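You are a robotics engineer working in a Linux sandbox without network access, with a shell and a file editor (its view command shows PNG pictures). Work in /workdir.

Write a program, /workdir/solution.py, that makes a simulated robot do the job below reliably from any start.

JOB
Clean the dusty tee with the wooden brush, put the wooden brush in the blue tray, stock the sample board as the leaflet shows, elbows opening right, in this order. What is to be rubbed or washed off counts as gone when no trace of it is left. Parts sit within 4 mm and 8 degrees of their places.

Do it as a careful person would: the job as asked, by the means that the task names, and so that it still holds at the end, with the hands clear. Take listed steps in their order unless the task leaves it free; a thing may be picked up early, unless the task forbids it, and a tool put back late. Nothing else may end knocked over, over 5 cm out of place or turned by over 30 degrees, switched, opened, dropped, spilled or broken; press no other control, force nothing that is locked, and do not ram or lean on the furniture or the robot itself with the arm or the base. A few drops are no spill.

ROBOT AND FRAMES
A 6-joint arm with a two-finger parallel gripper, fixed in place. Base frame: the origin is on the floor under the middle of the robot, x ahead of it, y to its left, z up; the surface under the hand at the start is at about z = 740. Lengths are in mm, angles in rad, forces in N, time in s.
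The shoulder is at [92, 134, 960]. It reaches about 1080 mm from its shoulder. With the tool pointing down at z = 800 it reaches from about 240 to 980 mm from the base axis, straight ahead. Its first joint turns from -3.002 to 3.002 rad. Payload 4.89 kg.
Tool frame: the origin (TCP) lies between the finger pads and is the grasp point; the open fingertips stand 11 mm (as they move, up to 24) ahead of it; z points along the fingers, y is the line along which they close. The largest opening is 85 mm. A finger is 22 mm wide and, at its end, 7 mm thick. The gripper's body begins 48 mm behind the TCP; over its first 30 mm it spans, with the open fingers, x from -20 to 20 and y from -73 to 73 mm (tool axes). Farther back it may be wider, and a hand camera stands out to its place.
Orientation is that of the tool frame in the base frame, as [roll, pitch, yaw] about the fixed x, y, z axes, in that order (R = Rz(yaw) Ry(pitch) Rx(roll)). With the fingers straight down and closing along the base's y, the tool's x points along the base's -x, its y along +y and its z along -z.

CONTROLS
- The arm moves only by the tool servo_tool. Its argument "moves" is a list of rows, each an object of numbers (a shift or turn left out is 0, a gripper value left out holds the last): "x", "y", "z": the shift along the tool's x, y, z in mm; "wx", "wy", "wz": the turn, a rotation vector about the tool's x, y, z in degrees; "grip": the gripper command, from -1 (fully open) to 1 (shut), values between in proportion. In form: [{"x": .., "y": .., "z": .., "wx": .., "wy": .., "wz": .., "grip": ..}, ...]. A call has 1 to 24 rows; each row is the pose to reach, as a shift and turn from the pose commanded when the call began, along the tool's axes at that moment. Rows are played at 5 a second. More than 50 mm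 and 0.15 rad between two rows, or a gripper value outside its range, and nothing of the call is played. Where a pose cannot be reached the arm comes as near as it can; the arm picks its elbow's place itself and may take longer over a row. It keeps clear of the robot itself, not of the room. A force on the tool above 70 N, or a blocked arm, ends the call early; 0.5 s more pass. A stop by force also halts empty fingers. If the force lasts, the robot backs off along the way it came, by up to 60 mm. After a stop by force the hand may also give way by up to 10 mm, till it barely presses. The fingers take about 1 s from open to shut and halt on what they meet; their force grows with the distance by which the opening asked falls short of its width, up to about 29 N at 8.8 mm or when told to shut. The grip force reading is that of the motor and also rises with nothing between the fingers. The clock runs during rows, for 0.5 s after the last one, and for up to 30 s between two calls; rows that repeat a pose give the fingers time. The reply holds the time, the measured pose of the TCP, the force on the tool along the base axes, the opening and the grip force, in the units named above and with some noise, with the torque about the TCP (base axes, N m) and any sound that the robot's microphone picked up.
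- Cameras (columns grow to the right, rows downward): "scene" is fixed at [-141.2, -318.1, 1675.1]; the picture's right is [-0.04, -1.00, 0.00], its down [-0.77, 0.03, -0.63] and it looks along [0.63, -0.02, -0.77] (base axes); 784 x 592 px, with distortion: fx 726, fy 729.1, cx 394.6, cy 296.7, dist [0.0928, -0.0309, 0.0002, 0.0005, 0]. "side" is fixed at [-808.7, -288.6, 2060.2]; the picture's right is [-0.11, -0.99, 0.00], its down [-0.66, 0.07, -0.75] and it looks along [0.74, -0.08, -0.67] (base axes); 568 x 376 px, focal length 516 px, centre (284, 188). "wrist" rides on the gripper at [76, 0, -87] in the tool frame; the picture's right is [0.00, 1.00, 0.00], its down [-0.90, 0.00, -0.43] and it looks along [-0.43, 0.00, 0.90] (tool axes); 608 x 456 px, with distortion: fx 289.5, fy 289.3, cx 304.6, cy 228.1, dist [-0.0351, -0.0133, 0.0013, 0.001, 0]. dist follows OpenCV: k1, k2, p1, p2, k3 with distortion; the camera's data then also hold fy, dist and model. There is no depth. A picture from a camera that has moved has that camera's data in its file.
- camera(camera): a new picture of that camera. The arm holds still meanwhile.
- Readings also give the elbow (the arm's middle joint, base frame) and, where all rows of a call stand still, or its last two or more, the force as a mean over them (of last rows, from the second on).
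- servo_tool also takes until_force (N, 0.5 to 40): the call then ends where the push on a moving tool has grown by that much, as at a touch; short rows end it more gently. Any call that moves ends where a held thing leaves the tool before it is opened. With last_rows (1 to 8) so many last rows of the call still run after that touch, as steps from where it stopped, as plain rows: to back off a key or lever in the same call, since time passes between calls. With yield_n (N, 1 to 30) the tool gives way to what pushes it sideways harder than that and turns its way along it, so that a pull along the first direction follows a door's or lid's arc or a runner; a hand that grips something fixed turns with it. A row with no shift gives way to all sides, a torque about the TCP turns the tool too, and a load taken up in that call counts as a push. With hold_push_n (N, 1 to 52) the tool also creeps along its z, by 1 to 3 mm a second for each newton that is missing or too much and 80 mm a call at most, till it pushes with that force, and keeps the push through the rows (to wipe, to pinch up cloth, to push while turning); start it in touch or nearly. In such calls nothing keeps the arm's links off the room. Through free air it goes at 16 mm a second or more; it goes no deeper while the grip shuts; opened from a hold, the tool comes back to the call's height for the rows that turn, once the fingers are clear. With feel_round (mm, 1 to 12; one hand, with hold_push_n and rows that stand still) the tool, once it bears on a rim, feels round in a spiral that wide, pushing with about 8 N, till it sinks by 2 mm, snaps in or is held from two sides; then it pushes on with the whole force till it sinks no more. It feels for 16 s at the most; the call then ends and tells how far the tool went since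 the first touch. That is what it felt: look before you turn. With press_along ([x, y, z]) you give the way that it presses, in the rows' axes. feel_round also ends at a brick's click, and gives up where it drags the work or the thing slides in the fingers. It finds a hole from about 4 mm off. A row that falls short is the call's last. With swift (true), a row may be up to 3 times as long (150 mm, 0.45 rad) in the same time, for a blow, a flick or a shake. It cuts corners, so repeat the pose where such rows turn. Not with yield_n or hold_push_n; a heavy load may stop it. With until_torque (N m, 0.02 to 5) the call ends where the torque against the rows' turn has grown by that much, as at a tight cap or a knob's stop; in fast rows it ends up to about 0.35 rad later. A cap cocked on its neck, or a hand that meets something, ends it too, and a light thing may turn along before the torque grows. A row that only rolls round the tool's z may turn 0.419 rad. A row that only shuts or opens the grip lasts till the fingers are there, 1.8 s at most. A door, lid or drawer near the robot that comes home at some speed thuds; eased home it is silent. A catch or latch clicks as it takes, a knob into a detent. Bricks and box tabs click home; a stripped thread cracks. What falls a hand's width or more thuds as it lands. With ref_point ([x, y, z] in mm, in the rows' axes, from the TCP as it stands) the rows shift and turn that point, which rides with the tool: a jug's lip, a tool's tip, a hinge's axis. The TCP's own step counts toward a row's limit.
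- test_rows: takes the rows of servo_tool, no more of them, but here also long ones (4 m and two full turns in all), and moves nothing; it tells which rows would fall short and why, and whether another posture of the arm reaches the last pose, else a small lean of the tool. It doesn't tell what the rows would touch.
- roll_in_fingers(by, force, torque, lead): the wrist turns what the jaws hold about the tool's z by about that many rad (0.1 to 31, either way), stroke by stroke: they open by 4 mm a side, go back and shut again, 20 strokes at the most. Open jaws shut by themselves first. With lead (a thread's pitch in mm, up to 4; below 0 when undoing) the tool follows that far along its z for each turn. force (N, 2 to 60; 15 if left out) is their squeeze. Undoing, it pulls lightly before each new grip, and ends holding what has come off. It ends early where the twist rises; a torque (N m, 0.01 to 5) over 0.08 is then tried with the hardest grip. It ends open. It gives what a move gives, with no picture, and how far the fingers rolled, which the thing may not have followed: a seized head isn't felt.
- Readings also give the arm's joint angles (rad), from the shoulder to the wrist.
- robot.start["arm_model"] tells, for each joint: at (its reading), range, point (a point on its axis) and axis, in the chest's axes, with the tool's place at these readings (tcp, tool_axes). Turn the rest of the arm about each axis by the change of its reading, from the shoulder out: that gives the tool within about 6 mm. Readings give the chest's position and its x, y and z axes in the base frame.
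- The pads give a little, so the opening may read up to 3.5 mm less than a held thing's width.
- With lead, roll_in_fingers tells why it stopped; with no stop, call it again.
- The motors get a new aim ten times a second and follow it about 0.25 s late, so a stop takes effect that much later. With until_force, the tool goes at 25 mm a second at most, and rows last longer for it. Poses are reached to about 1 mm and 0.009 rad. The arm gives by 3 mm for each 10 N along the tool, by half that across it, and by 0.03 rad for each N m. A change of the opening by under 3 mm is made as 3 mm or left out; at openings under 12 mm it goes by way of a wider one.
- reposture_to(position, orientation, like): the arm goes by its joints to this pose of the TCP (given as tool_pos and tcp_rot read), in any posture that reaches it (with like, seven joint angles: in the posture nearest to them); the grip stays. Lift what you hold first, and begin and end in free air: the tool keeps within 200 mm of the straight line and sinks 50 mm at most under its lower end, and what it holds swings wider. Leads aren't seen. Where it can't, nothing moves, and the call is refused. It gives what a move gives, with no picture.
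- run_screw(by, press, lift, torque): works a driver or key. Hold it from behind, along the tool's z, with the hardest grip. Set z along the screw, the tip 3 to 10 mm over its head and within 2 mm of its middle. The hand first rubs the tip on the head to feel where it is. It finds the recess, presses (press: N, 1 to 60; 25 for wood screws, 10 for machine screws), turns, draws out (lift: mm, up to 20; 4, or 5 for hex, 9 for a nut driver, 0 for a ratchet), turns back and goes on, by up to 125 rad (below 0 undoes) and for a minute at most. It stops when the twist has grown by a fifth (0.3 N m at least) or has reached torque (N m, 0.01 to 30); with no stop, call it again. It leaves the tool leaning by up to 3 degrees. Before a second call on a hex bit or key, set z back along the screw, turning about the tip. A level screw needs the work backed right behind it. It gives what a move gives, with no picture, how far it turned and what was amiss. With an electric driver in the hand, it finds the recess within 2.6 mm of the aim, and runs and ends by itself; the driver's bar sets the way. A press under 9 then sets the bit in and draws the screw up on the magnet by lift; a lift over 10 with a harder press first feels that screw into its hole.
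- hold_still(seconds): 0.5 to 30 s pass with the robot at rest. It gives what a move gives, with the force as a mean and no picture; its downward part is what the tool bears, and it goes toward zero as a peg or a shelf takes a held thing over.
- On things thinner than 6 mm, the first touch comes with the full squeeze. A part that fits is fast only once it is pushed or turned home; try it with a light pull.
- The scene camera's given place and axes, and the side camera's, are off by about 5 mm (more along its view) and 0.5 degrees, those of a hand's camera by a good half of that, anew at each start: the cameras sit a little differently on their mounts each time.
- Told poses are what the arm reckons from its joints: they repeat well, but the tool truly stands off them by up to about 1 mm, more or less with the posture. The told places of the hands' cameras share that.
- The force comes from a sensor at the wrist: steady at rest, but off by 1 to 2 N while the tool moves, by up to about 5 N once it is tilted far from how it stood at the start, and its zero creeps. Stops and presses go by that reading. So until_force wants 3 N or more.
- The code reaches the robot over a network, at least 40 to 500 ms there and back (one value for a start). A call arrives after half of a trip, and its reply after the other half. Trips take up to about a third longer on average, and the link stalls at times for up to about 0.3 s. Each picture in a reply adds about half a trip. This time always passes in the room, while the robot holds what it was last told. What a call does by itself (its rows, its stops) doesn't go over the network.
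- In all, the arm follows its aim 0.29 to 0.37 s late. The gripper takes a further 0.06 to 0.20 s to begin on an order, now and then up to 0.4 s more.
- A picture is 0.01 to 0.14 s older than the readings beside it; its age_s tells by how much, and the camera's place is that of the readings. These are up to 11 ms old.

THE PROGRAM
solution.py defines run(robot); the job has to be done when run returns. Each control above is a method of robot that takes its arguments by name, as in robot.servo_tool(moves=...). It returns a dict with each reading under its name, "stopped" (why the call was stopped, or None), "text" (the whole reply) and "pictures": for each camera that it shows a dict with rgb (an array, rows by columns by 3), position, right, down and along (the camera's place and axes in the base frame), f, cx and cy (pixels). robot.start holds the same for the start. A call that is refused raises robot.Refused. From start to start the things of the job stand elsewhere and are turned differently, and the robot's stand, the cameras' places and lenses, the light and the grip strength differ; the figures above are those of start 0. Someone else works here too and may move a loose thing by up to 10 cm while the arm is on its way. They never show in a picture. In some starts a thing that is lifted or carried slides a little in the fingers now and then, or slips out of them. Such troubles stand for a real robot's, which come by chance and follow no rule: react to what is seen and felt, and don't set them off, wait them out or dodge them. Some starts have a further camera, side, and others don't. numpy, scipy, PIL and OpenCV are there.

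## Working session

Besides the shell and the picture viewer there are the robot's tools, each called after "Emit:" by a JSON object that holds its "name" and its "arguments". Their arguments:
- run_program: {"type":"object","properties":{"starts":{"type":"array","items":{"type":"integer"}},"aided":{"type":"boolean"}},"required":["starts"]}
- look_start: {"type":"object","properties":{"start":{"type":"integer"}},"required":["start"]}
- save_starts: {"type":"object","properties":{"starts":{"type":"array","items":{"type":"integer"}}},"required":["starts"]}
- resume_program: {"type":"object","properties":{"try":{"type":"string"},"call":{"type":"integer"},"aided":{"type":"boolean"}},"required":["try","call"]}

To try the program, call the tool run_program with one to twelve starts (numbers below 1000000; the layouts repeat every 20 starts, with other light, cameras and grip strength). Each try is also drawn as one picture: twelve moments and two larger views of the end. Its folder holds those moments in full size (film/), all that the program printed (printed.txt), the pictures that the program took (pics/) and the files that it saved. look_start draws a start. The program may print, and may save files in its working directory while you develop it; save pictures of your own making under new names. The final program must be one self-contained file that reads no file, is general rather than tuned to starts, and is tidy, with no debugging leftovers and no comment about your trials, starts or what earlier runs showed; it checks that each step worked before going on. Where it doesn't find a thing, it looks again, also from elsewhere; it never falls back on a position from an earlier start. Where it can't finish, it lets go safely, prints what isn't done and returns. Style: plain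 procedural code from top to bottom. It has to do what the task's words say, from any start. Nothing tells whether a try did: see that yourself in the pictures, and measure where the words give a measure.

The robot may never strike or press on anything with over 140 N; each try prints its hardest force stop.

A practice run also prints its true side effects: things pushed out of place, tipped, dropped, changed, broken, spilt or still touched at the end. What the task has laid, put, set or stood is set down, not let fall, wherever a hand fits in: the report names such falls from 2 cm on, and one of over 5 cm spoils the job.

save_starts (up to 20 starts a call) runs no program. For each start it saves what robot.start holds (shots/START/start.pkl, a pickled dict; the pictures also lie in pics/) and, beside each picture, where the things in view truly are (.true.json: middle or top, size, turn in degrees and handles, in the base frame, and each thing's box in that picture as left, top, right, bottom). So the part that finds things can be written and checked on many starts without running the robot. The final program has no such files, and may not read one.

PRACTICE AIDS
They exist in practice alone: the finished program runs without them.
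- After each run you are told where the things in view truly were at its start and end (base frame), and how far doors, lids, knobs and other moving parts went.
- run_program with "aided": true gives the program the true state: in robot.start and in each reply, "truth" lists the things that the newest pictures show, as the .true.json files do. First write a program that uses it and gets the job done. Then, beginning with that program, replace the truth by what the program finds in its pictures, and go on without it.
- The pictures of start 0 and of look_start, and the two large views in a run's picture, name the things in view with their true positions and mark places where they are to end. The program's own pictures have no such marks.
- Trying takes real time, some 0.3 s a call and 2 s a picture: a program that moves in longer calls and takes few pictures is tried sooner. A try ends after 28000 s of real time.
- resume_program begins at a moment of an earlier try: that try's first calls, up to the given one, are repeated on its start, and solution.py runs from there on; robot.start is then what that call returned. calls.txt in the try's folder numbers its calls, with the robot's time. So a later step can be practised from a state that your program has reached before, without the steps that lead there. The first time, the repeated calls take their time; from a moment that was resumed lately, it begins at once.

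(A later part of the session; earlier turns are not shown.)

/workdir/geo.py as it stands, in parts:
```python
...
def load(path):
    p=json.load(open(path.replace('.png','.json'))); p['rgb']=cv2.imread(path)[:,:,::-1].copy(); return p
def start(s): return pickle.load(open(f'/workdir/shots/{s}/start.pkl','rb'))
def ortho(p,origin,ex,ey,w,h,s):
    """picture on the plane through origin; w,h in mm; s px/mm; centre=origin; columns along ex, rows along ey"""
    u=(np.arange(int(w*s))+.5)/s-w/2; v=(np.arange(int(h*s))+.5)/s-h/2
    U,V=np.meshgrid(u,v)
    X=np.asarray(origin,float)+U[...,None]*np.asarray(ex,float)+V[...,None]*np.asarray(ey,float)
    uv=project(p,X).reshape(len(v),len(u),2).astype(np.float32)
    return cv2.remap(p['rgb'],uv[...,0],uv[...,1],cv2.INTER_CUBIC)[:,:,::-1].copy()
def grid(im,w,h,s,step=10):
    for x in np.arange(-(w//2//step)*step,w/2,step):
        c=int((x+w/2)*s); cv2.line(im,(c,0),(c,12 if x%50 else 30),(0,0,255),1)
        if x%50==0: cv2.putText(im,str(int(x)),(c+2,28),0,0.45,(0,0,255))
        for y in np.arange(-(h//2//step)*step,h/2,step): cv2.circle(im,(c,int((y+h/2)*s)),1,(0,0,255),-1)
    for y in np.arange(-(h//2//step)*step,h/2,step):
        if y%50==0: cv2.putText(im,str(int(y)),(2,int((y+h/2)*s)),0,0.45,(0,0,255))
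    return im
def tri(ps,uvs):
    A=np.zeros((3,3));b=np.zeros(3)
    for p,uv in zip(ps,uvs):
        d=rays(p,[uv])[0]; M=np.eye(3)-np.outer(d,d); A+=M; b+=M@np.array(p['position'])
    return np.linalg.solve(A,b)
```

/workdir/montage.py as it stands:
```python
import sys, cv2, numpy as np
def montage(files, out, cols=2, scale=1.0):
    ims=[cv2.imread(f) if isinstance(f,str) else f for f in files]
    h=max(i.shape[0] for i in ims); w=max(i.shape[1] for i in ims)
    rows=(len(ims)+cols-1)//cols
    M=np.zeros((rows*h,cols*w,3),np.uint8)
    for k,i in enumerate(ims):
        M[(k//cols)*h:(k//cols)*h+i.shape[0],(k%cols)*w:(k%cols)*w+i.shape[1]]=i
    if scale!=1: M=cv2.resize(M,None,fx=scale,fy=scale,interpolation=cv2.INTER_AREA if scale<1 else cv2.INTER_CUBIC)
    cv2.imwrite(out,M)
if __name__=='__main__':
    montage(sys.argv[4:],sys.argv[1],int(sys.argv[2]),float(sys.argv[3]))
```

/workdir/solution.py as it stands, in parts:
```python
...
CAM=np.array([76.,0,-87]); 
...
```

View /workdir/v/a.png

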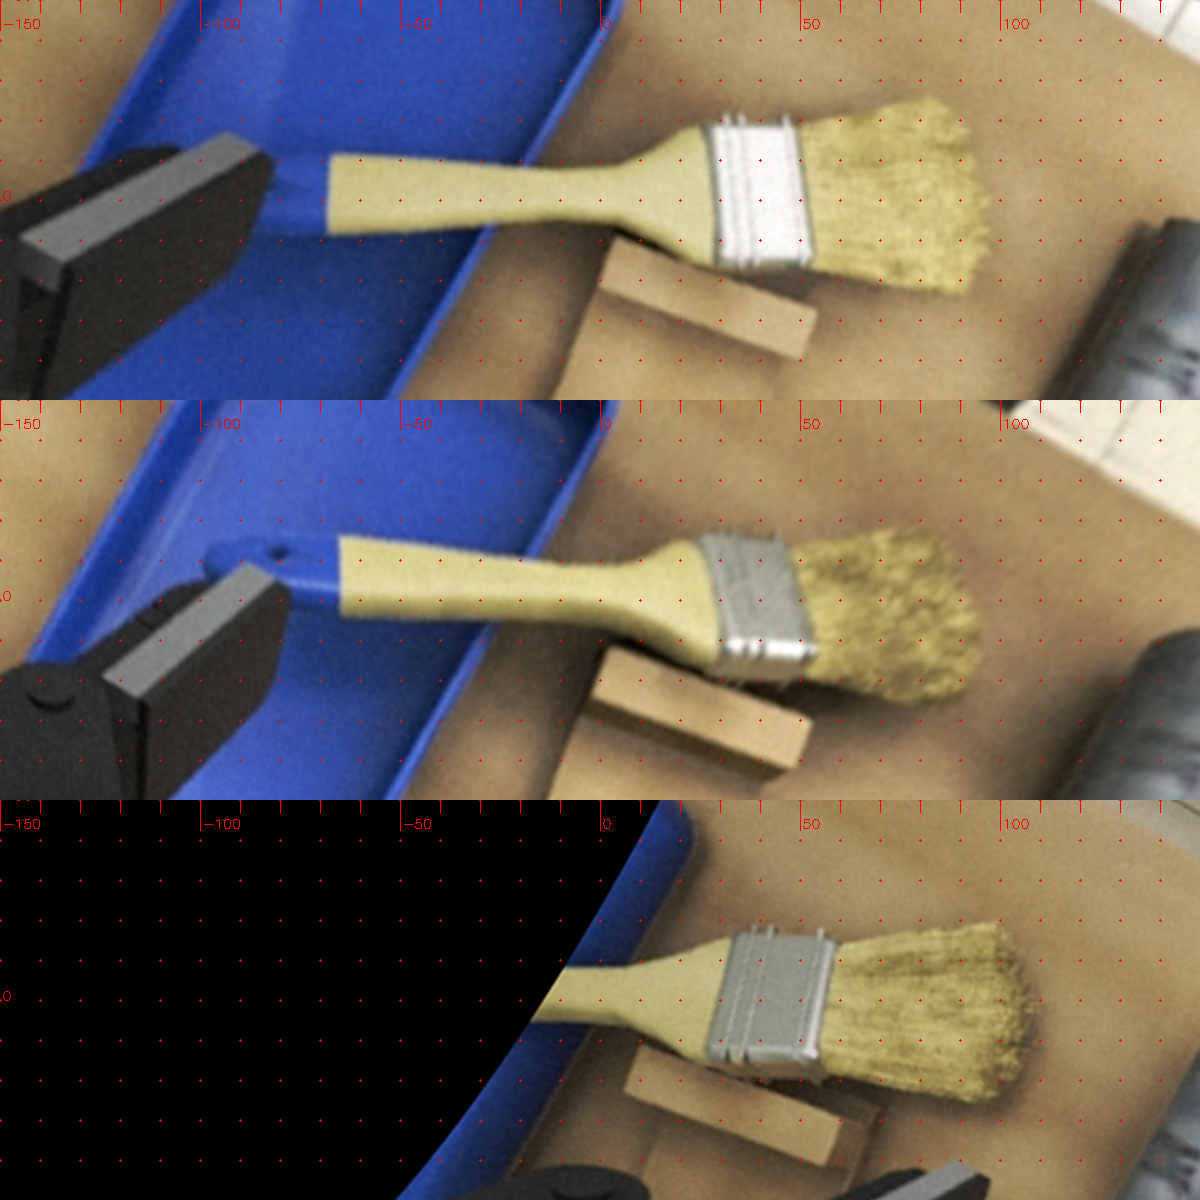

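```bash
cd /workdir
cat > lib1.py <<'E'
import numpy as np, cv2, time
from scipy.spatial.transform import Rotation as Rot
UP=np.array([0,0,1.]); CAM=np.array([76.,0,-87]); 
S={}
def unit(v): v=np.asarray(v,float); return v/np.linalg.norm(v)
def rv(v): return Rot.from_rotvec(v).as_matrix()
def logm(R): return Rot.from_matrix(R).as_rotvec()
def hz(deg): a=np.radians(deg); return np.array([np.cos(a),np.sin(a),0])
def frame(z,x):
    z=unit(z); x=np.asarray(x,float); x=unit(x-z*(x@z)); return np.c_[x,np.cross(z,x),z]
def note(r):
    S['r']=r; S['p']=np.array(r['tool_pos'],float); S['R']=Rot.from_euler('xyz',r['tcp_rot']).as_matrix()
    S['q']=np.array(r['joint angles'],float)[[0,1,3,4,5,6]]; S['F']=np.array(r['ft_force'],float); S['w']=r['grip_width']
    return r
def init(robot):
    S['robot']=robot; note(robot.start)
    m=robot.start.get('arm_model') or MODEL; k=[0,1,3,4,5,6]; c=np.array(robot.start['chest position'])
    S['arm']=dict(at=np.array(m['at'])[k],lim=np.array(m['range'])[k],pt=np.array(m['point'])[k]+c,ax=np.array([unit(m['axis'][i]) for i in k]),p=np.array(m['tcp'])+c,R=Rot.from_matrix(np.array(m['tool_axes']).T).as_matrix())
MODEL={'at': [-0.23457, 0.14888, 0.0, 1.47323, 1.62141, 1.57149, -0.23544], 'range': [[-2.96706, 2.96706], [-1.65806, 1.95477], [0.0, 0.0], [0.03491, 2.86234], [-1.15192, 4.76475], [-2.96706, 2.96706], [-3.05433, 3.05433]], 'point': [[60.0, 0.0, 0.0], [92.1, 134.2, 0.0], [92.1, 134.2, 0.0], [122.9, -7.8, 420.3], [503.7, -98.8, 400.2], [533.2, 24.7, 400.2], [630.4, 1.4, 300.1]], 'axis': [[0.0, 0.0, 1.0], [0.2323, 0.9726, 0.0], [0.0, 0.0, 0.0], [0.2323, 0.9726, 0.0], [-0.2323, -0.9726, 0.0], [-0.9726, 0.2323, 0.0007], [-0.0008, -0.0005, -1.0]], 'tcp': [630.3, 1.4, 158.1], 'tool_axes': [[-1.0, -0.0009, 0.0008], [-0.0009, 1.0, -0.0005],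 [-0.0008, -0.0005, -1.0]]}
def fk(q):
    a=S['arm']; R=np.eye(3); t=np.zeros(3); pts=[]; axs=[]
    for i in range(6):
        pts.append(R@a['pt'][i]+t); axs.append(R@a['ax'][i])
        Q=cv2.Rodrigues(a['ax'][i]*(q[i]-a['at'][i]))[0]
        t=t+R@(a['pt'][i]-Q@a['pt'][i]); R=R@Q
    return R@a['p']+t,R@a['R'],np.array(pts),np.array(axs)
def ik(p,R,q):
    q=np.array(q,float)
    for _ in range(60):
        p0,R0,pts,axs=fk(q)
        e=np.r_[(p-p0)/300,logm(R@R0.T)]
        if np.linalg.norm(e)<1e-4: return q
        J=np.r_[np.cross(axs,p0-pts).T/300,axs.T]
        d=np.linalg.solve(J.T@J+1e-4*np.eye(6),J.T@e)
        q+=d*min(1,0.4/np.abs(d).max())
    return None
def solve(p,R):
    q=np.array([np.arctan2(p[1],p[0]-60)-0.2,0.5,1.6,1.7,1.57,0]); p0,R0,_,_=fk(q)
    q[5]=np.arctan2(R0[:,1]@R[:,0],R0[:,0]@R[:,0])
    q=ik(p,R,q)
    if q is not None: q[5]=(q[5]+np.pi)%(2*np.pi)-np.pi
    return q
def row(p,R,grip=None):
    r=dict(zip(['x','y','z','wx','wy','wz'],[float(v) for v in np.r_[S['R'].T@(p-S['p']),np.degrees(logm(S['R'].T@R))]]))
    if grip is not None: r['grip']=float(grip)
    return r
def play(poses,grip=None,**kw):
    for i in range(0,len(poses),22):
        r=note(S['robot'].servo_tool(moves=[row(p,R,grip) for p,R in poses[i:i+22]],**kw))
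        if r['stopped']: break
    return r
def between(p0,R0,p,R,step=42,turn=0.125):
    w=logm(R0.T@R); n=int(max(1,np.ceil(np.linalg.norm(p-p0)/step),np.ceil(np.linalg.norm(w)/turn)))
    return [(p0+(p-p0)*i/n,R0@rv(w*i/n)) for i in range(1,n+1)]
def line(p,R=None,step=42,turn=0.125,grip=None,**kw):
    R=S['R'] if R is None else R
    return play(between(S['p'],S['R'],np.asarray(p,float),R,step,turn),grip,**kw)
def path(pts,step=42,turn=0.125,**kw):
    P=[]; p0,R0=S['p'],S['R']
    for p,R in pts: P+=between(p0,R0,np.asarray(p,float),R,step,turn); p0,R0=np.asarray(p,float),R
    return play(P,**kw)
def swing(p,R,grip=None):
    p=np.asarray(p,float); q=solve(p,R); q0=S['q']
    assert q is not None and np.all(q>S['arm']['lim'][:,0]) and np.all(q<S['arm']['lim'][:,1]),q
    n=int(max(1,np.linalg.norm(p-S['p'])/42))
    while True:
        P=[(S['p']+(p-S['p'])*i/n,fk(q0+(q-q0)*i/n)[1]) for i in range(1,n)]+[(p,R)]
        Q=[(S['p'],S['R'])]+P
        if all(np.linalg.norm(logm(a[1].T@b[1]))<0.125 and np.linalg.norm(a[0]-b[0])<43 for a,b in zip(Q,P)): break
        n+=1
    return play(P,grip)
def jaws(width):
    g=1 if width<=0 else 1-2*width/85
    return note(S['robot'].servo_tool(moves=[{'grip':g}]))
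def look_pose(target,dirn,dist,up):
    R=frame(dirn,up)@rv([0,np.arctan2(0.4285,0.9035),0])
    return np.asarray(target,float)-unit(dirn)*dist-R@CAM,R
def snap(cam='wrist'):
    r=S['robot'].camera(camera=cam); S['truth']=r.get('truth'); return r['pictures'][cam]
def truth(name):
    for t in S['truth'] or []:
        if t['name']==name: return t
def say(tag=''):
    r=S['r']; print(tag,'t',r['t'],'p',r['tool_pos'],'F',r['ft_force'],'M',r['moment'],'w',r['grip_width'],r['finger_force'],'stop',r['stopped'],{k:v for k,v in r.items() if k not in ('t','tool_pos','tcp_rot','ft_force','moment','grip_width','finger_force','stopped','text','joint angles','elbow','chest position','chest axes','truth','pictures')})
E
cat > exp1.py <<'E'
def run(robot):
    init(robot)
    u=hz(75); th=np.radians(40)
    R=frame(u*np.sin(th)-UP*np.cos(th),u)
    g=np.array([316,-511,765.])-u*40
    swing(g+UP*200,R,grip=0); say('above'); print(S['q'],solve(g+UP*200,R), np.degrees(logm(S['R'].T@R)))
    line(g-R[:,2]*50,R); say(); snap()
    line(g,R,step=15); say(); print(g-S['p'])
    jaws(0); say('shut'); snap()
    line(g+UP*100,R); say('up'); snap()
    R2=frame(-UP,hz(45))
    swing([420,-310,900],R2); say(); snap(); snap('scene')
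    print(S['truth'])
E
cat lib1.py exp1.py > solution.py
```

```text
(no output)
```

Emit:
{"name": "run_program", "arguments": {"starts": [0], "aided": true}}

```text
start 0: the program ran to its end; ended at 15 s after 11 calls; force stops 0; side effects: sample brush is still touched; picture: runs/004_start0/film.png
truly, at the start (base frame, mm): wooden brush middle [316.0, -511.0, 763.0], turned 75.0 degrees; dusty tee middle [406.0, -375.0, 753.0], turned -44.0 degrees; sample tray top [320.0, -615.0, 744.0], turned -135.0 degrees; large sample tee middle [742.0, -177.0, 756.0], turned 33.0 degrees; large sample elbow middle [506.0, -296.0, 756.0], turned -30.0 degrees; small sample coupler middle [558.0, -220.0, 753.0], turned -12.0 degrees; small sample elbow middle [648.0, -142.0, 753.0], turned -45.0 degrees
truly, at the end (base frame, mm): wooden brush middle [450.0, -281.0, 858.0], turned 44.0 degrees; dusty tee middle [406.0, -375.0, 753.0], turned -44.0 degrees; sample tray top [339.0, -597.0, 744.0], turned -137.0 degrees; large sample tee middle [742.0, -177.0, 756.0], turned 33.0 degrees; large sample elbow middle [506.0, -296.0, 756.0], turned -30.0 degrees; small sample coupler middle [558.0, -220.0, 753.0], turned -12.0 degrees; small sample elbow middle [648.0, -142.0, 753.0], turned -45.0 degrees; brush rest middle [396.0, -525.0, 750.0], turned -36.0 degrees; blue tray middle [339.0, -597.0, 750.0], turned -137.0 degrees
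above t 4.2 p [305.2, -549.6, 965.7] F [-2.3, 1.3, 0.1] M [-0.14, -0.2, -0.26] w 42.8 0.1 stop None {"joints allow a turn about the tool's z of": [2.618, -3.316]}
[-1.47   0.648  1.147  1.127  1.342  0.284] [-1.47025732  0.64690497  1.14774124  1.1293393   1.34088159  0.28261327] [-0.13230432  0.00738843 -0.08766615]
 t 5.8 p [297.3, -581.1, 802.5] F [-1.9, 0.9, 0.1] M [-0.13, -0.15, -0.22] w 42.8 0.1 stop None {"joints allow a turn about the tool's z of": [2.793, -3.316]}
 t 7.9 p [306.2, -549.6, 767.2] F [-2.5, 0.9, 7.0] M [-0.02, -0.11, -0.33] w 42.8 0.0 stop None {"joints allow a turn about the tool's z of": [2.793, -3.316]}
[-0.5527618  -0.03703305 -2.2       ]
shut t 9.8 p [305.4, -549.2, 769.0] F [-4.5, 2.4, 13.4] M [0.06, -0.13, -0.25] w 17.7 29.3 stop None {'mean force': [-3.72, 1.44, 11.5], "joints allow a turn about the tool's z of": [2.793, -3.316]}
up t 11.6 p [306.2, -549.5, 861.5] F [-1.8, 1.1, -0.5] M [-0.13, -0.16, -0.23] w 17.7 28.8 stop None {"joints allow a turn about the tool's z of": [2.793, -3.316]}
 t 14.4 p [418.9, -309.3, 899.9] F [0.3, -0.1, -0.1] M [0.02, 0.05, 0.01] w 17.7 29.0 stop None {"joints allow a turn about the tool's z of": [1.571, -4.363]}
[{'name': 'wooden brush', 'centre': [450.0, -281.0, 858.0], 'size': [198.0, 52.0, 13.0], 'yaw': 44.0, 'tilt': 50, 'foot_top_z': [775.0, 941.0]}, {'name': 'dusty tee', 'centre': [406.0, -375.0, 753.0], 'size': [78.0, 53.0, 27.0], 'yaw': -44.0, 'tilt': 0, 'foot_top_z': [740.0, 767.0]}, {'name': 'sample tray', 'top': [339.0, -597.0, 744.0], 'size': [94.0, 254.0], 'yaw': -137.0}, {'name': 'large sample tee', 'centre': [742.0, -177.0, 756.0], 'size': [92.0, 63.0, 32.0], 'yaw': 33.0, 'tilt': 0, 'foot_top_z': [740.0, 772.0]}, {'name': 'large sample elbow', 'centre': [506.0, -296.0, 756.0], 'size': [63.0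, 63.0, 32.0], 'yaw': -30.0, 'tilt': 0, 'foot_top_z': [740.0, 772.0]}, {'name': 'small sample coupler', 'centre': [558.0, -220.0, 753.0], 'size': [51.0, 27.0, 27.0], 'yaw': -12.0, 'tilt': 10, 'foot_top_z': [738.0, 769.0]}, {'name': 'small sample elbow', 'centre': [648.0, -142.0, 753.0], 'size': [53.0, 53.0, 27.0], 'yaw': -45.0, 'tilt': 0, 'foot_top_z': [740.0, 767.0]}, {'name': 'brush rest', 'centre': [396.0, -525.0, 750.0], 'size': [140.0, 56.0, 19.0], 'yaw': -36.0, 'tilt': 0, 'foot_top_z': [740.0, 759.0]}, {'name': 'blue tray', 'centre': [339.0, -597.0, 750.0], 'size': [100.0, 260.0, 20.0], 'yaw': -137.0, 'tilt': 0, 'foot_top_z': [740.0, 760.0]}]
```

```bash
cd /workdir; python3 montage.py v/a.png 2 1 $(ls runs/004_start0/pics/*_wrist.png | tail -4)
```

```text
(no output)
```

View /workdir/v/a.png

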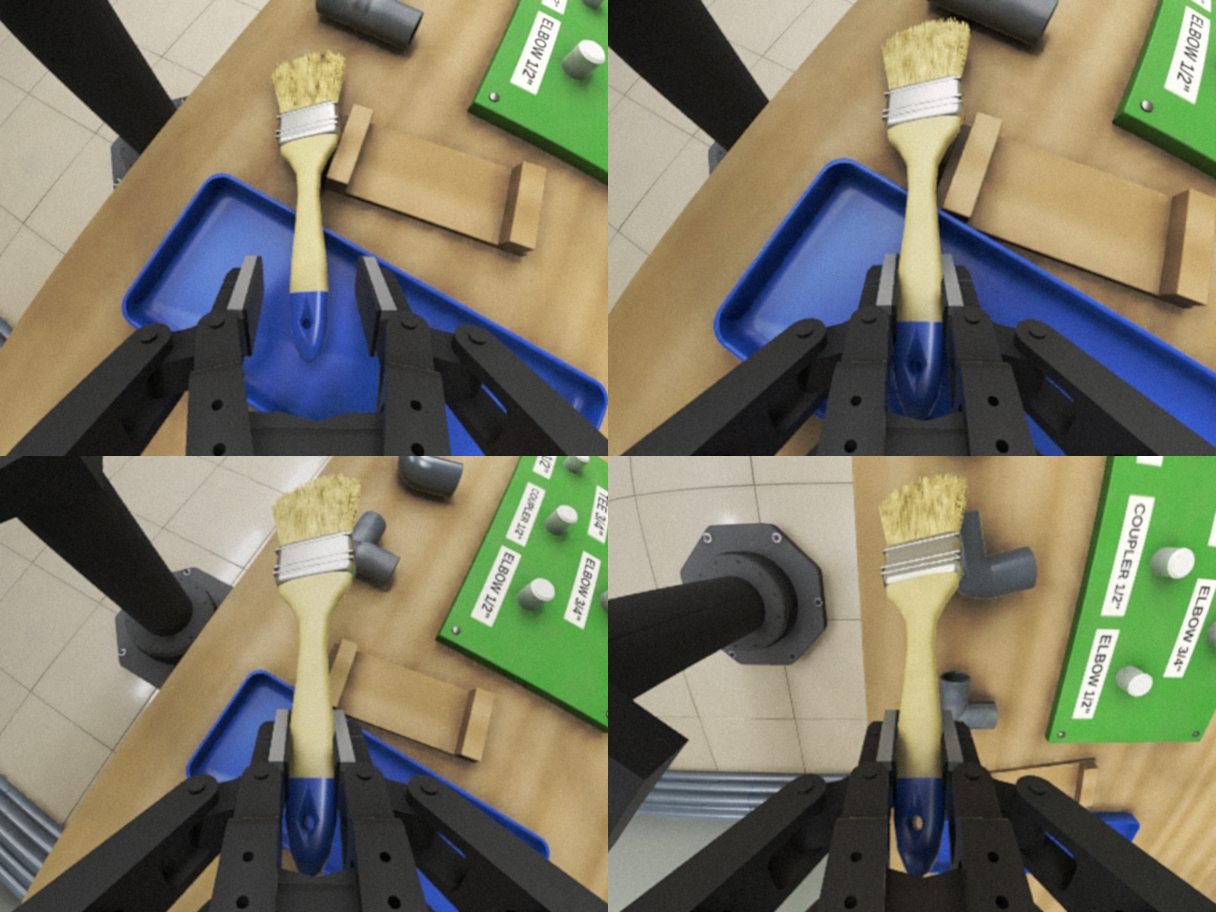

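```bash
cd /workdir; cat runs/004_start0/calls.txt; cat > exp1.py <<'E'
def run(robot):
    init(robot)
    R=frame(-UP,hz(45)); tip=R.T@(np.array([498,-234,786.])-np.array([419,-309,900.]))
    def at(t,R): return np.array(t,float)-R@tip
    line(at([800,0,800],R),R); line(at([800,0,752],R),R); say()
    for z in range(746,722,-3):
        line(at([800,0,z],R),R); r=note(robot.hold_still(seconds=0.5)); print(z,np.round(S['p']+R@tip,1),r['ft_force'])
        if S['F'][2]>6: break
    snap(); print(truth('wooden brush'))
    line(at([800,0,800],R),R); snap(); print(truth('wooden brush'),S['p'])
E
cat lib1.py exp1.py > solution.py
```

```text
1 4.2 s servo_tool
2 5.8 s servo_tool
3 6.0 s camera
4 7.9 s servo_tool
5 9.8 s servo_tool
6 10.1 s camera
7 11.6 s servo_tool
8 11.9 s camera
9 14.4 s servo_tool
10 14.7 s camera
11 15.1 s camera
```

Emit:
{"name": "resume_program", "arguments": {"try": "004_start0", "call": 9, "aided": true}}

```text
start 0: the program ran to its end; ended at 39 s after 21 calls; force stops 0; side effects: sample brush is still touched; picture: runs/005_start0/film.png
truly, at the start (base frame, mm): wooden brush middle [316.0, -511.0, 763.0], turned 75.0 degrees; dusty tee middle [406.0, -375.0, 753.0], turned -44.0 degrees; sample tray top [320.0, -615.0, 744.0], turned -135.0 degrees; large sample tee middle [742.0, -177.0, 756.0], turned 33.0 degrees; large sample elbow middle [506.0, -296.0, 756.0], turned -30.0 degrees; small sample coupler middle [558.0, -220.0, 753.0], turned -12.0 degrees; small sample elbow middle [648.0, -142.0, 753.0], turned -45.0 degrees
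truly, at the end (base frame, mm): wooden brush middle [753.0, -44.0, 872.0], turned 45.0 degrees; dusty tee middle [406.0, -375.0, 753.0], turned -44.0 degrees; sample tray top [339.0, -597.0, 744.0], turned -137.0 degrees; large sample tee middle [742.0, -177.0, 756.0], turned 33.0 degrees; large sample elbow middle [506.0, -296.0, 756.0], turned -30.0 degrees; small sample coupler middle [558.0, -220.0, 753.0], turned -12.0 degrees; small sample elbow middle [648.0, -142.0, 753.0], turned -45.0 degrees
 t 18.6 p [720.4, -75.0, 865.5] F [-0.3, 0.2, 0.1] M [-0.04, -0.02, 0.02] w 17.7 28.9 stop None {"joints allow a turn about the tool's z of": [0.873, -5.061]}
746 [800.3   0.  746.5] [0.0, -0.3, 0.1]
743 [ 7.998e+02 -3.000e-01  7.433e+02] [-0.9, -1.3, 1.9]
740 [800.    0.8 739.9] [-0.2, -0.9, 0.6]
737 [ 7.999e+02 -6.000e-01  7.368e+02] [-0.4, -0.2, 1.1]
734 [7.996e+02 5.000e-01 7.342e+02] [-0.4, -0.3, 1.2]
731 [ 8.006e+02 -4.000e-01  7.312e+02] [-0.5, -0.3, 1.8]
728 [ 7.996e+02 -2.000e-01  7.285e+02] [-0.3, -0.3, 1.1]
725 [8.003e+02 1.000e-01 7.249e+02] [-0.3, -1.1, 1.9]
{'name': 'wooden brush', 'centre': [753.0, -46.0, 797.0], 'size': [198.0, 52.0, 13.0], 'yaw': 43.0, 'tilt': 50, 'foot_top_z': [714.0, 880.0]}
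{'name': 'wooden brush', 'centre': [753.0, -43.0, 872.0], 'size': [198.0, 52.0, 13.0], 'yaw': 45.0, 'tilt': 49, 'foot_top_z': [791.0, 953.0]} [721.  -74.7 912.7]
```

```bash
cd /workdir; ls runs/005_start0/film runs/005_start0/pics | tr '\n' ' '; python3 montage.py v/a.png 2 1 $(ls runs/005_start0/pics/*_wrist.png | tail -2)
```

```text
runs/005_start0/film: 00_0s.png 01_6s.png 02_6s.png 03_12s.png 04_17s.png 05_17s.png 06_23s.png 07_23s.png 08_29s.png 09_35s.png 10_35s.png 11_39s.png  runs/005_start0/pics: 035_wrist.json 035_wrist.png 037_wrist.json 037_wrist.png 
```

View /workdir/v/a.png

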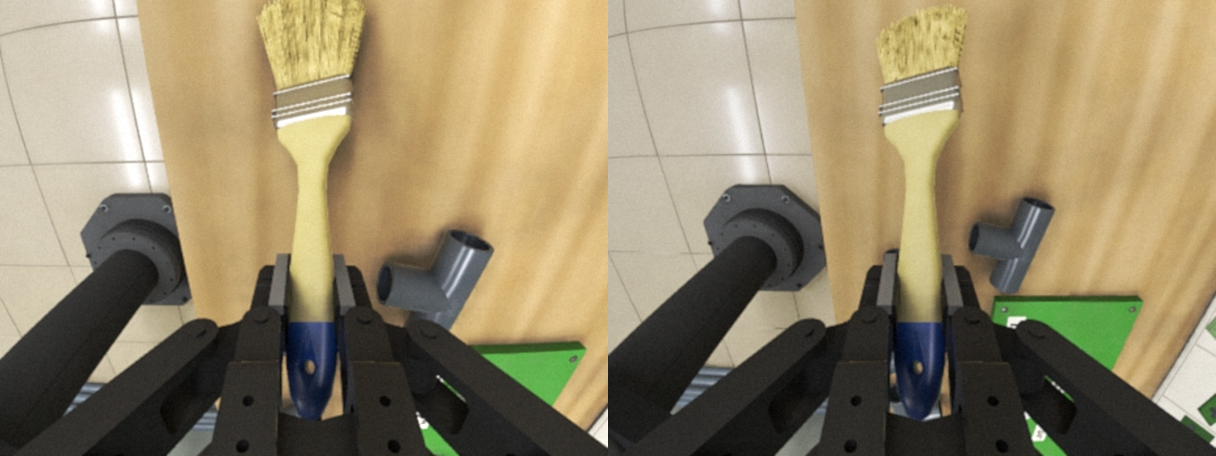

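```bash
cd /workdir; cat > exp1.py <<'E'
def run(robot):
    init(robot)
    R=frame(-UP,hz(45)); tip=R.T@(np.array([498,-234,786.])-np.array([419,-309,900.]))
    def at(t,R): return np.array(t,float)-R@tip
    a=hz(136); b=hz(46); c=np.array([397,-384,753.])
    R=frame(-UP,a)
    def view():
        line(at(c+UP*45+a*55+b*60,R),R); snap(); print(truth('dusty tee'))
    swing(at(c+UP*80+a*50,R),R); view()
    for dz in (8,2):
        path([(at(c+a*50+UP*30,R),R),(at(c+a*50+UP*dz,R),R)])
        line(at(c-a*0+UP*dz,R),R,step=12); snap(); say()
        line(at(c-a*60+UP*dz,R),R,step=12)
        line(at(c-a*60+UP*45,R),R)
        view()
E
cat lib1.py exp1.py > solution.py
```

```text
(no output)
```

Emit:
{"name": "resume_program", "arguments": {"try": "004_start0", "call": 9, "aided": true}}

```text
start 0: the program ran to its end; ended at 38 s after 17 calls; force stops 0; side effects: sample brush is still touched; picture: runs/006_start0/film.png
truly, at the start (base frame, mm): wooden brush middle [316.0, -511.0, 763.0], turned 75.0 degrees; dusty tee middle [406.0, -375.0, 753.0], turned -44.0 degrees; sample tray top [320.0, -615.0, 744.0], turned -135.0 degrees; large sample tee middle [742.0, -177.0, 756.0], turned 33.0 degrees; large sample elbow middle [506.0, -296.0, 756.0], turned -30.0 degrees; small sample coupler middle [558.0, -220.0, 753.0], turned -12.0 degrees; small sample elbow middle [648.0, -142.0, 753.0], turned -45.0 degrees
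truly, at the end (base frame, mm): wooden brush middle [447.0, -350.0, 869.0], turned 135.0 degrees; dusty tee middle [453.0, -410.0, 753.0], turned -36.0 degrees; sample tray top [339.0, -597.0, 744.0], turned -137.0 degrees; large sample tee middle [742.0, -177.0, 756.0], turned 33.0 degrees; large sample elbow middle [506.0, -296.0, 756.0], turned -30.0 degrees; small sample coupler middle [558.0, -220.0, 753.0], turned -12.0 degrees; small sample elbow middle [648.0, -142.0, 753.0], turned -45.0 degrees; brush rest middle [396.0, -525.0, 750.0], turned -36.0 degrees; blue tray middle [339.0, -597.0, 750.0], turned -137.0 degrees
{'name': 'dusty tee', 'centre': [406.0, -375.0, 753.0], 'size': [78.0, 53.0, 27.0], 'yaw': -44.0, 'tilt': 0, 'foot_top_z': [740.0, 767.0]}
 t 22.8 p [473.7, -461.3, 875.2] F [-0.2, 0.5, 0.0] M [-0.07, 0.02, 0.01] w 17.7 29.1 stop None {"joints allow a turn about the tool's z of": [3.316, -2.618]}
{'name': 'dusty tee', 'centre': [453.0, -410.0, 753.0], 'size': [78.0, 53.0, 27.0], 'yaw': -36.0, 'tilt': 0, 'foot_top_z': [740.0, 767.0]}
 t 31.9 p [474.0, -461.4, 868.8] F [0.2, -0.4, -1.0] M [0.04, 0.02, 0.0] w 17.7 29.1 stop None {"joints allow a turn about the tool's z of": [3.316, -2.618]}
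{'name': 'dusty tee', 'centre': [453.0, -410.0, 753.0], 'size': [78.0, 53.0, 27.0], 'yaw': -36.0, 'tilt': 0, 'foot_top_z': [740.0, 767.0]}
```

```bash
cd /workdir; d=$(ls -d runs/* | tail -1); python3 montage.py v/a.png 3 1 $(ls $d/pics/*_wrist.png | tail -5)
```

```text
(no output)
```

View /workdir/v/a.png

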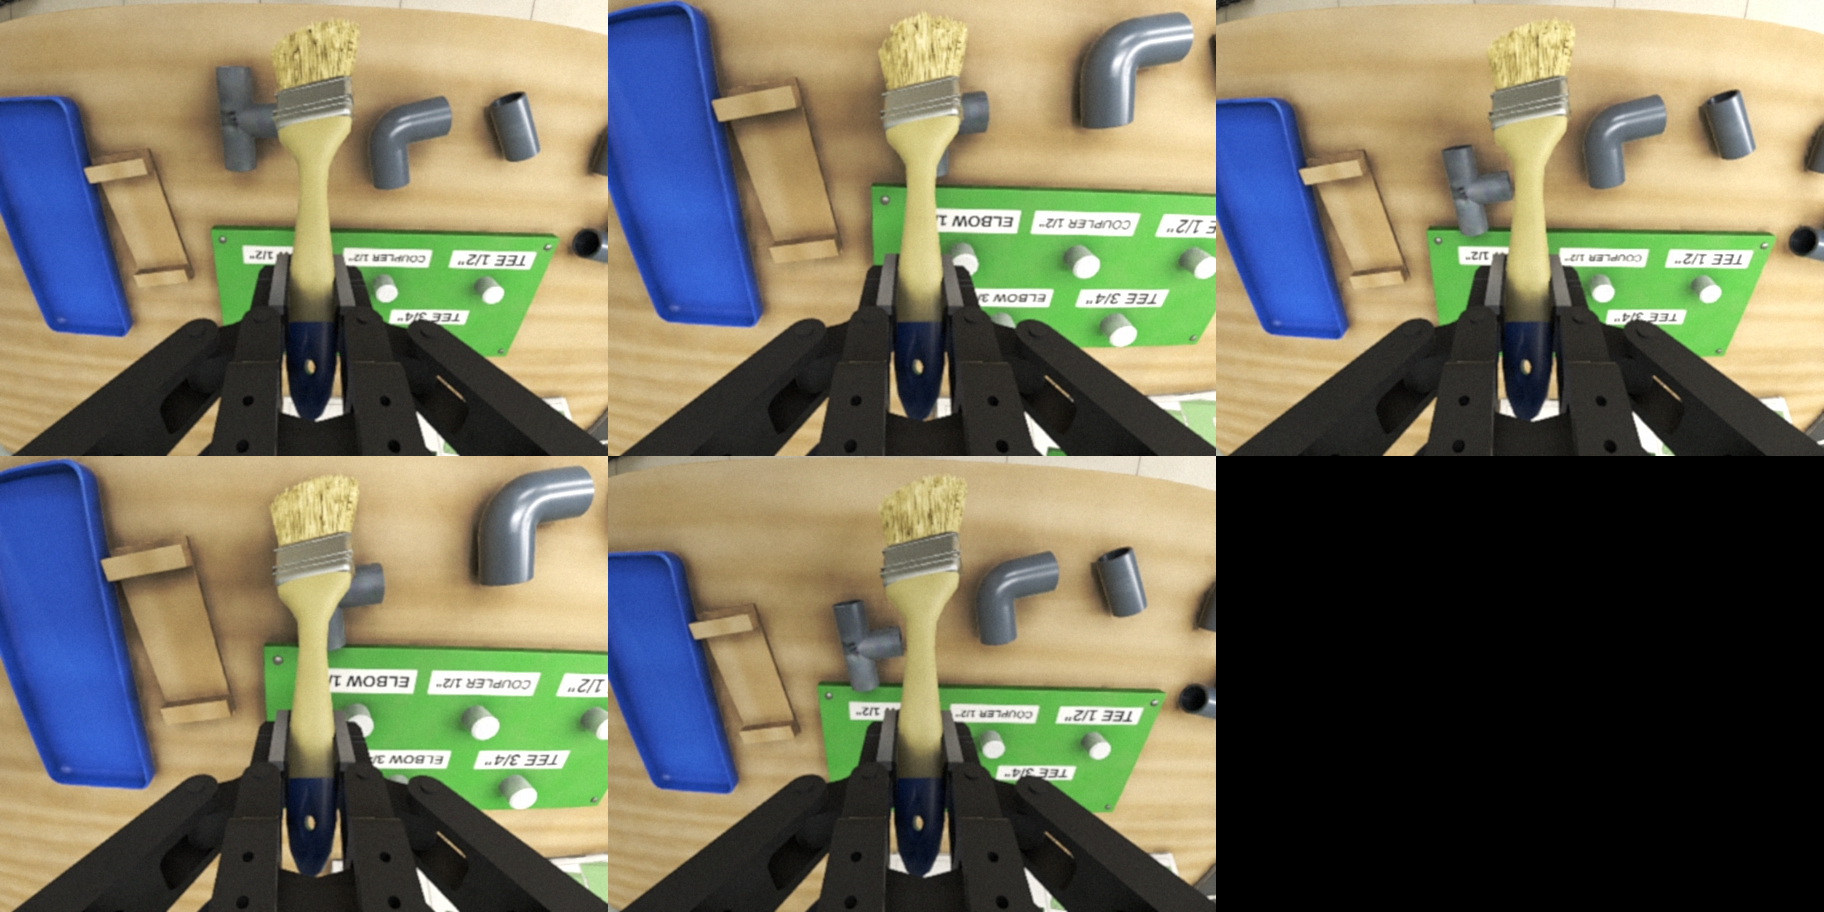

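```bash
cd /workdir; cat > teeview.py <<'E'
from geo import *
from montage import montage
def teeview(f,c,yaw,s=6,z=762,gain=1.5):
    a=np.radians(yaw); ex=np.array([np.cos(a),np.sin(a),0]); ey=np.array([np.sin(a),-np.cos(a),0])
    im=ortho(load(f),[c[0],c[1],z],ex,ey,100,80,s)
    return np.clip(im*gain,0,255).astype(np.uint8)
E
python3 - <<'E'
from teeview import *
import glob
f=sorted(glob.glob('runs/006_start0/pics/*wrist.png'))[-5:]
montage([teeview(f[0],(406,-375),-44),teeview(f[2],(453,-410),-36),teeview(f[4],(453,-410),-36)],'v/a.png',3)
E
```

```text
(no output)
```

View /workdir/v/a.png

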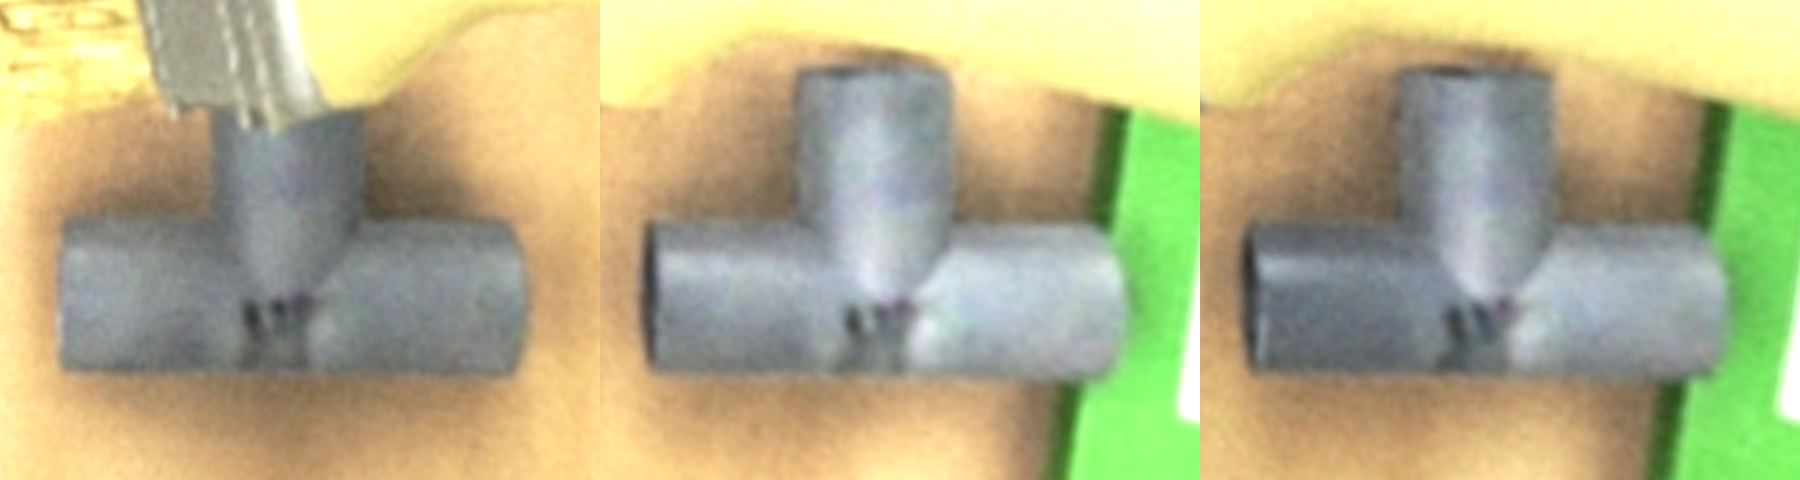

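```bash
cd /workdir
python3 - <<'E'
from geo import *
from montage import montage
L=lambda n: load(f'runs/003_start0/pics/{n:03d}_wrist.png')
ex=np.array([-1,-1,0])/2**.5; ey=np.array([-1,1,0])/2**.5
ims=[]
for c in ([608.7,-394.5],[624.7,-489.1],[537.4,-465.6]):
  for n in (3,32):
    ims.append(grid(ortho(L(n),c+[765],ex,ey,60,60,8),60,60,8))
montage(ims,'v/a.png',3)
p,q=L(3),L(32)
print(tri([p,q],[(139,148),(1239-1216,1078-912)]))
E
cat > exp1.py <<'E'
def run(robot):
    init(robot)
    a=hz(-44); b=hz(46); c=np.array([397,-384,753.3])
    th=np.radians(45)
    # grip the arm that points to -a, the tool leaning over it; +a ends down
    R=frame(a*np.sin(th)-UP*np.cos(th),-a)
    swing([600,-400,1000],frame(-UP,-a),grip=-0.2)
    for pg in ([608.7,-394.5,765],[624.7,-489.1,765]):
        p,Rl=look_pose(pg,-UP,150,-a); line(p,Rl); snap()
    line([500,-400,950],frame(-UP,-a))
    R=frame(-a*np.sin(th)-UP*np.cos(th),-a)
    g=c+a*27+UP*4
    swing(g+UP*100,R); line(g-R[:,2]*30,R); line(g,R,step=12); say(); snap()
    jaws(0); say('shut'); snap(); print(truth('dusty tee'))
    p0,R0=S['p'],S['R']
    line(g+UP*120,R); snap(); print(truth('dusty tee'))
    mouth=R0.T@(c-a*39-p0)
    Q=rv(np.cross(-a,-UP)*np.pi/2)
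    R2=Q@R0
    top=np.array([608.7,-394.5,765])
    swing(top+UP*80-R2@mouth,R2); snap(); print(truth('dusty tee'),S['q'])
    line(top+UP*6-R2@mouth,R2); snap(); print(truth('dusty tee'))
    line(top-UP*22-R2@mouth,R2,step=3,until_force=8); say(); print(S['p']+S['R']@mouth); snap(); print(truth('dusty tee'))
E
cat lib1.py exp1.py > solution.py
```

```text
[ 455.55014057 -480.18512402  728.68678619]
```

View /workdir/v/a.png

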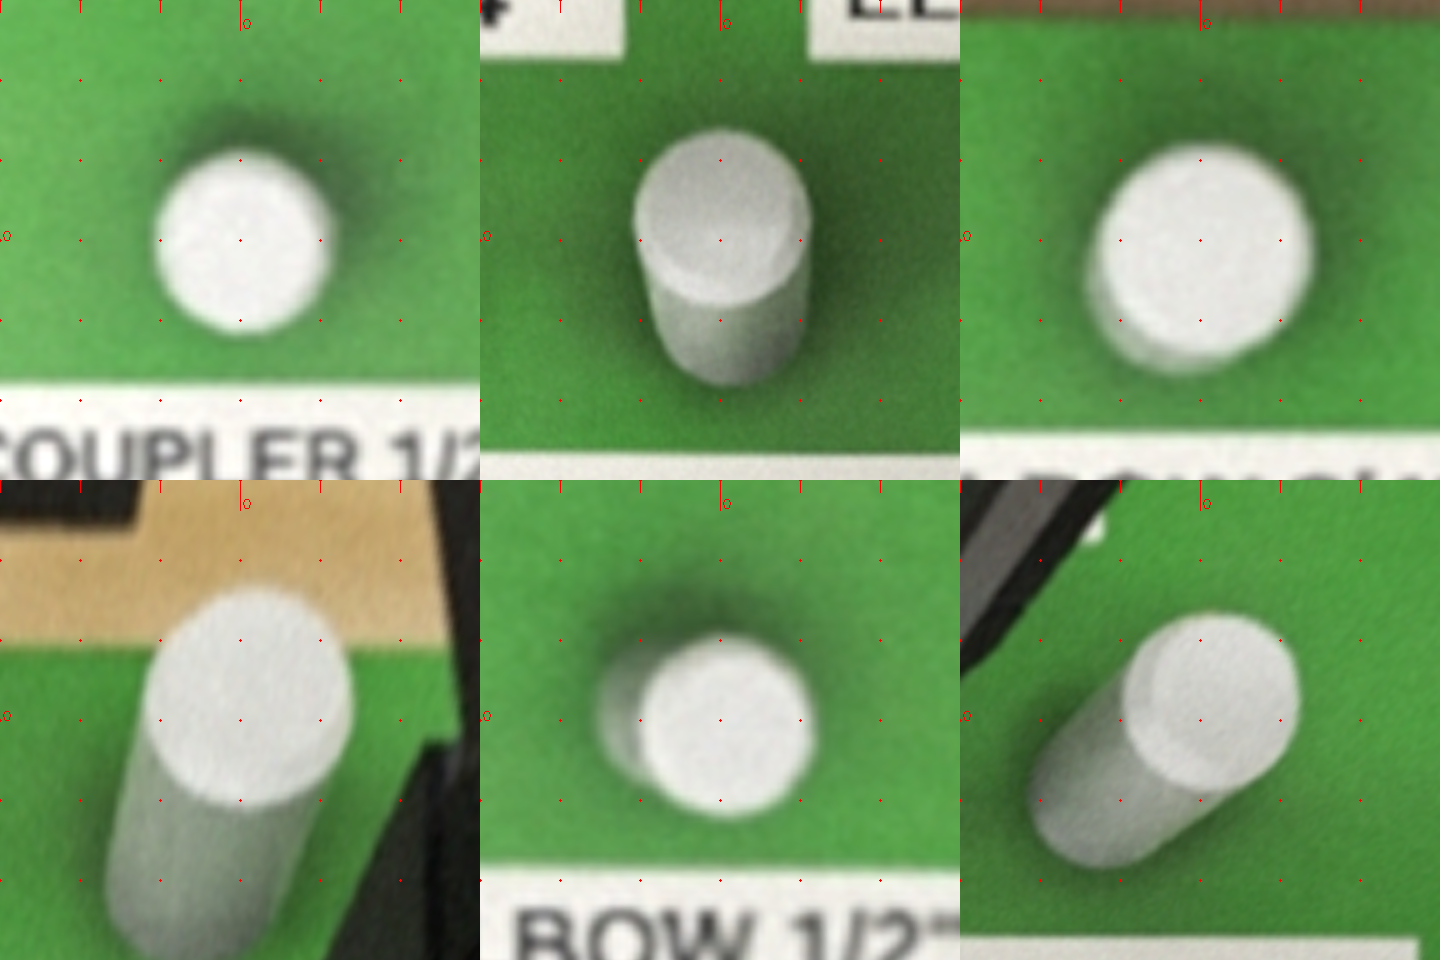

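Emit:
{"name": "run_program", "arguments": {"starts": [0], "aided": true}}

```text
start 0: the program ran to its end; ended at 27 s after 20 calls; force stops 0; side effects: sample small tee is still touched; picture: runs/007_start0/film.png
truly, at the start (base frame, mm): wooden brush middle [316.0, -511.0, 763.0], turned 75.0 degrees; dusty tee middle [406.0, -375.0, 753.0], turned -44.0 degrees; sample tray top [320.0, -615.0, 744.0], turned -135.0 degrees; large sample tee middle [742.0, -177.0, 756.0], turned 33.0 degrees; large sample elbow middle [506.0, -296.0, 756.0], turned -30.0 degrees; small sample coupler middle [558.0, -220.0, 753.0], turned -12.0 degrees; small sample elbow middle [648.0, -142.0, 753.0], turned -45.0 degrees
truly, at the end (base frame, mm): wooden brush middle [316.0, -511.0, 763.0], turned 75.0 degrees; dusty tee middle [618.0, -386.0, 791.0], turned -68.0 degrees; sample tray top [320.0, -615.0, 744.0], turned -135.0 degrees; large sample tee middle [742.0, -177.0, 756.0], turned 33.0 degrees; large sample elbow middle [506.0, -296.0, 756.0], turned -30.0 degrees; small sample coupler middle [558.0, -220.0, 753.0], turned -12.0 degrees; small sample elbow middle [648.0, -142.0, 753.0], turned -45.0 degrees; brush rest middle [395.0, -525.0, 750.0], turned -35.0 degrees; sample board leaflet middle [896.0, -541.0, 873.0], turned -136.0 degrees; blue tray middle [320.0, -615.0, 750.0], turned -135.0 degrees
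 t 14.4 p [417.6, -404.5, 761.6] F [-0.2, -2.3, 14.7] M [-0.28, -0.47, -0.12] w 52.4 1.6 stop None {"joints allow a turn about the tool's z of": [3.142, -2.793]}
shut t 16.9 p [418.0, -405.2, 764.2] F [-2.3, -0.8, 23.7] M [-0.21, -0.42, -0.17] w 26.4 28.0 stop None {'mean force': [-1.29, -1.67, 20.91], "joints allow a turn about the tool's z of": [3.142, -2.793]}
{'name': 'dusty tee', 'centre': [401.0, -370.0, 754.0], 'size': [78.0, 53.0, 27.0], 'yaw': -44.0, 'tilt': 0, 'foot_top_z': [740.0, 767.0]}
{'name': 'dusty tee', 'centre': [397.0, -365.0, 860.0], 'size': [78.0, 53.0, 27.0], 'yaw': -44.0, 'tilt': 0, 'foot_top_z': [846.0, 874.0]}
{'name': 'dusty tee', 'centre': [619.0, -385.0, 876.0], 'size': [78.0, 53.0, 27.0], 'yaw': -81.0, 'tilt': 90, 'foot_top_z': [837.0, 915.0]} [-0.846  0.463  2.091  3.339  1.51  -0.052]
{'name': 'dusty tee', 'centre': [619.0, -386.0, 803.0], 'size': [78.0, 53.0, 27.0], 'yaw': 69.0, 'tilt': 90, 'foot_top_z': [764.0, 842.0]}
 t 26.7 p [600.3, -388.3, 828.2] F [1.7, -1.4, -1.6] M [0.0, 0.02, -0.04] w 26.4 27.7 stop stopped in row 7: the force on the tool changed by as much as was asked; the commanded pose now lies on the row's line, as far along as the tool got {"joints allow a turn about the tool's z of": [2.967, -2.967], 'stopped in row 7': "the force on the tool changed by as much as was asked; the commanded pose now lies on the row's line, as far along as the tool got"}
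[ 609.10673107 -395.68274628  759.46025735]
{'name': 'dusty tee', 'centre': [618.0, -387.0, 791.0], 'size': [78.0, 53.0, 27.0], 'yaw': -68.0, 'tilt': 90, 'foot_top_z': [752.0, 830.0]}
```

```bash
cd /workdir
cat runs/007_start0/calls.txt | tail -3; cat > exp1.py <<'E'
def run(robot):
    init(robot)
    a=hz(-44); b=hz(46)
    p0=S['p']
    line(p0-UP*8,step=2,until_force=20); say(); snap(); print(truth('dusty tee'))
    jaws(45); say(); snap(); print(truth('dusty tee'))
    line(S['p']-S['R'][:,2]*60,grip=-1); snap(); print(truth('dusty tee'))
    c=np.array([608.7,-394.5,791]); 
    line([600,-390,950],frame(-UP,-a))
    p,R=look_pose(c+UP*39,-UP,125,-a); line(p,R); snap()
    p,R=look_pose(c+UP*39,-UP+0.45*a,125,-a); line(p,R); snap()
    line([600,-390,950],frame(-UP,-a))
    for k in (1,-1):
        p,R=look_pose(c+b*13*k,-b*k-UP*0.5,150,UP+0.01*a)
        print(solve(p,R),p,R[:,2])
        swing(p+UP*120,R); line(p,R); snap(); say(); line(p+UP*120,R)
        swing([600,-390,950],frame(-UP,-a))
E
cat lib1.py exp1.py > solution.py
```

```text
18 24.4 s camera
19 26.7 s servo_tool
20 27.0 s camera
```

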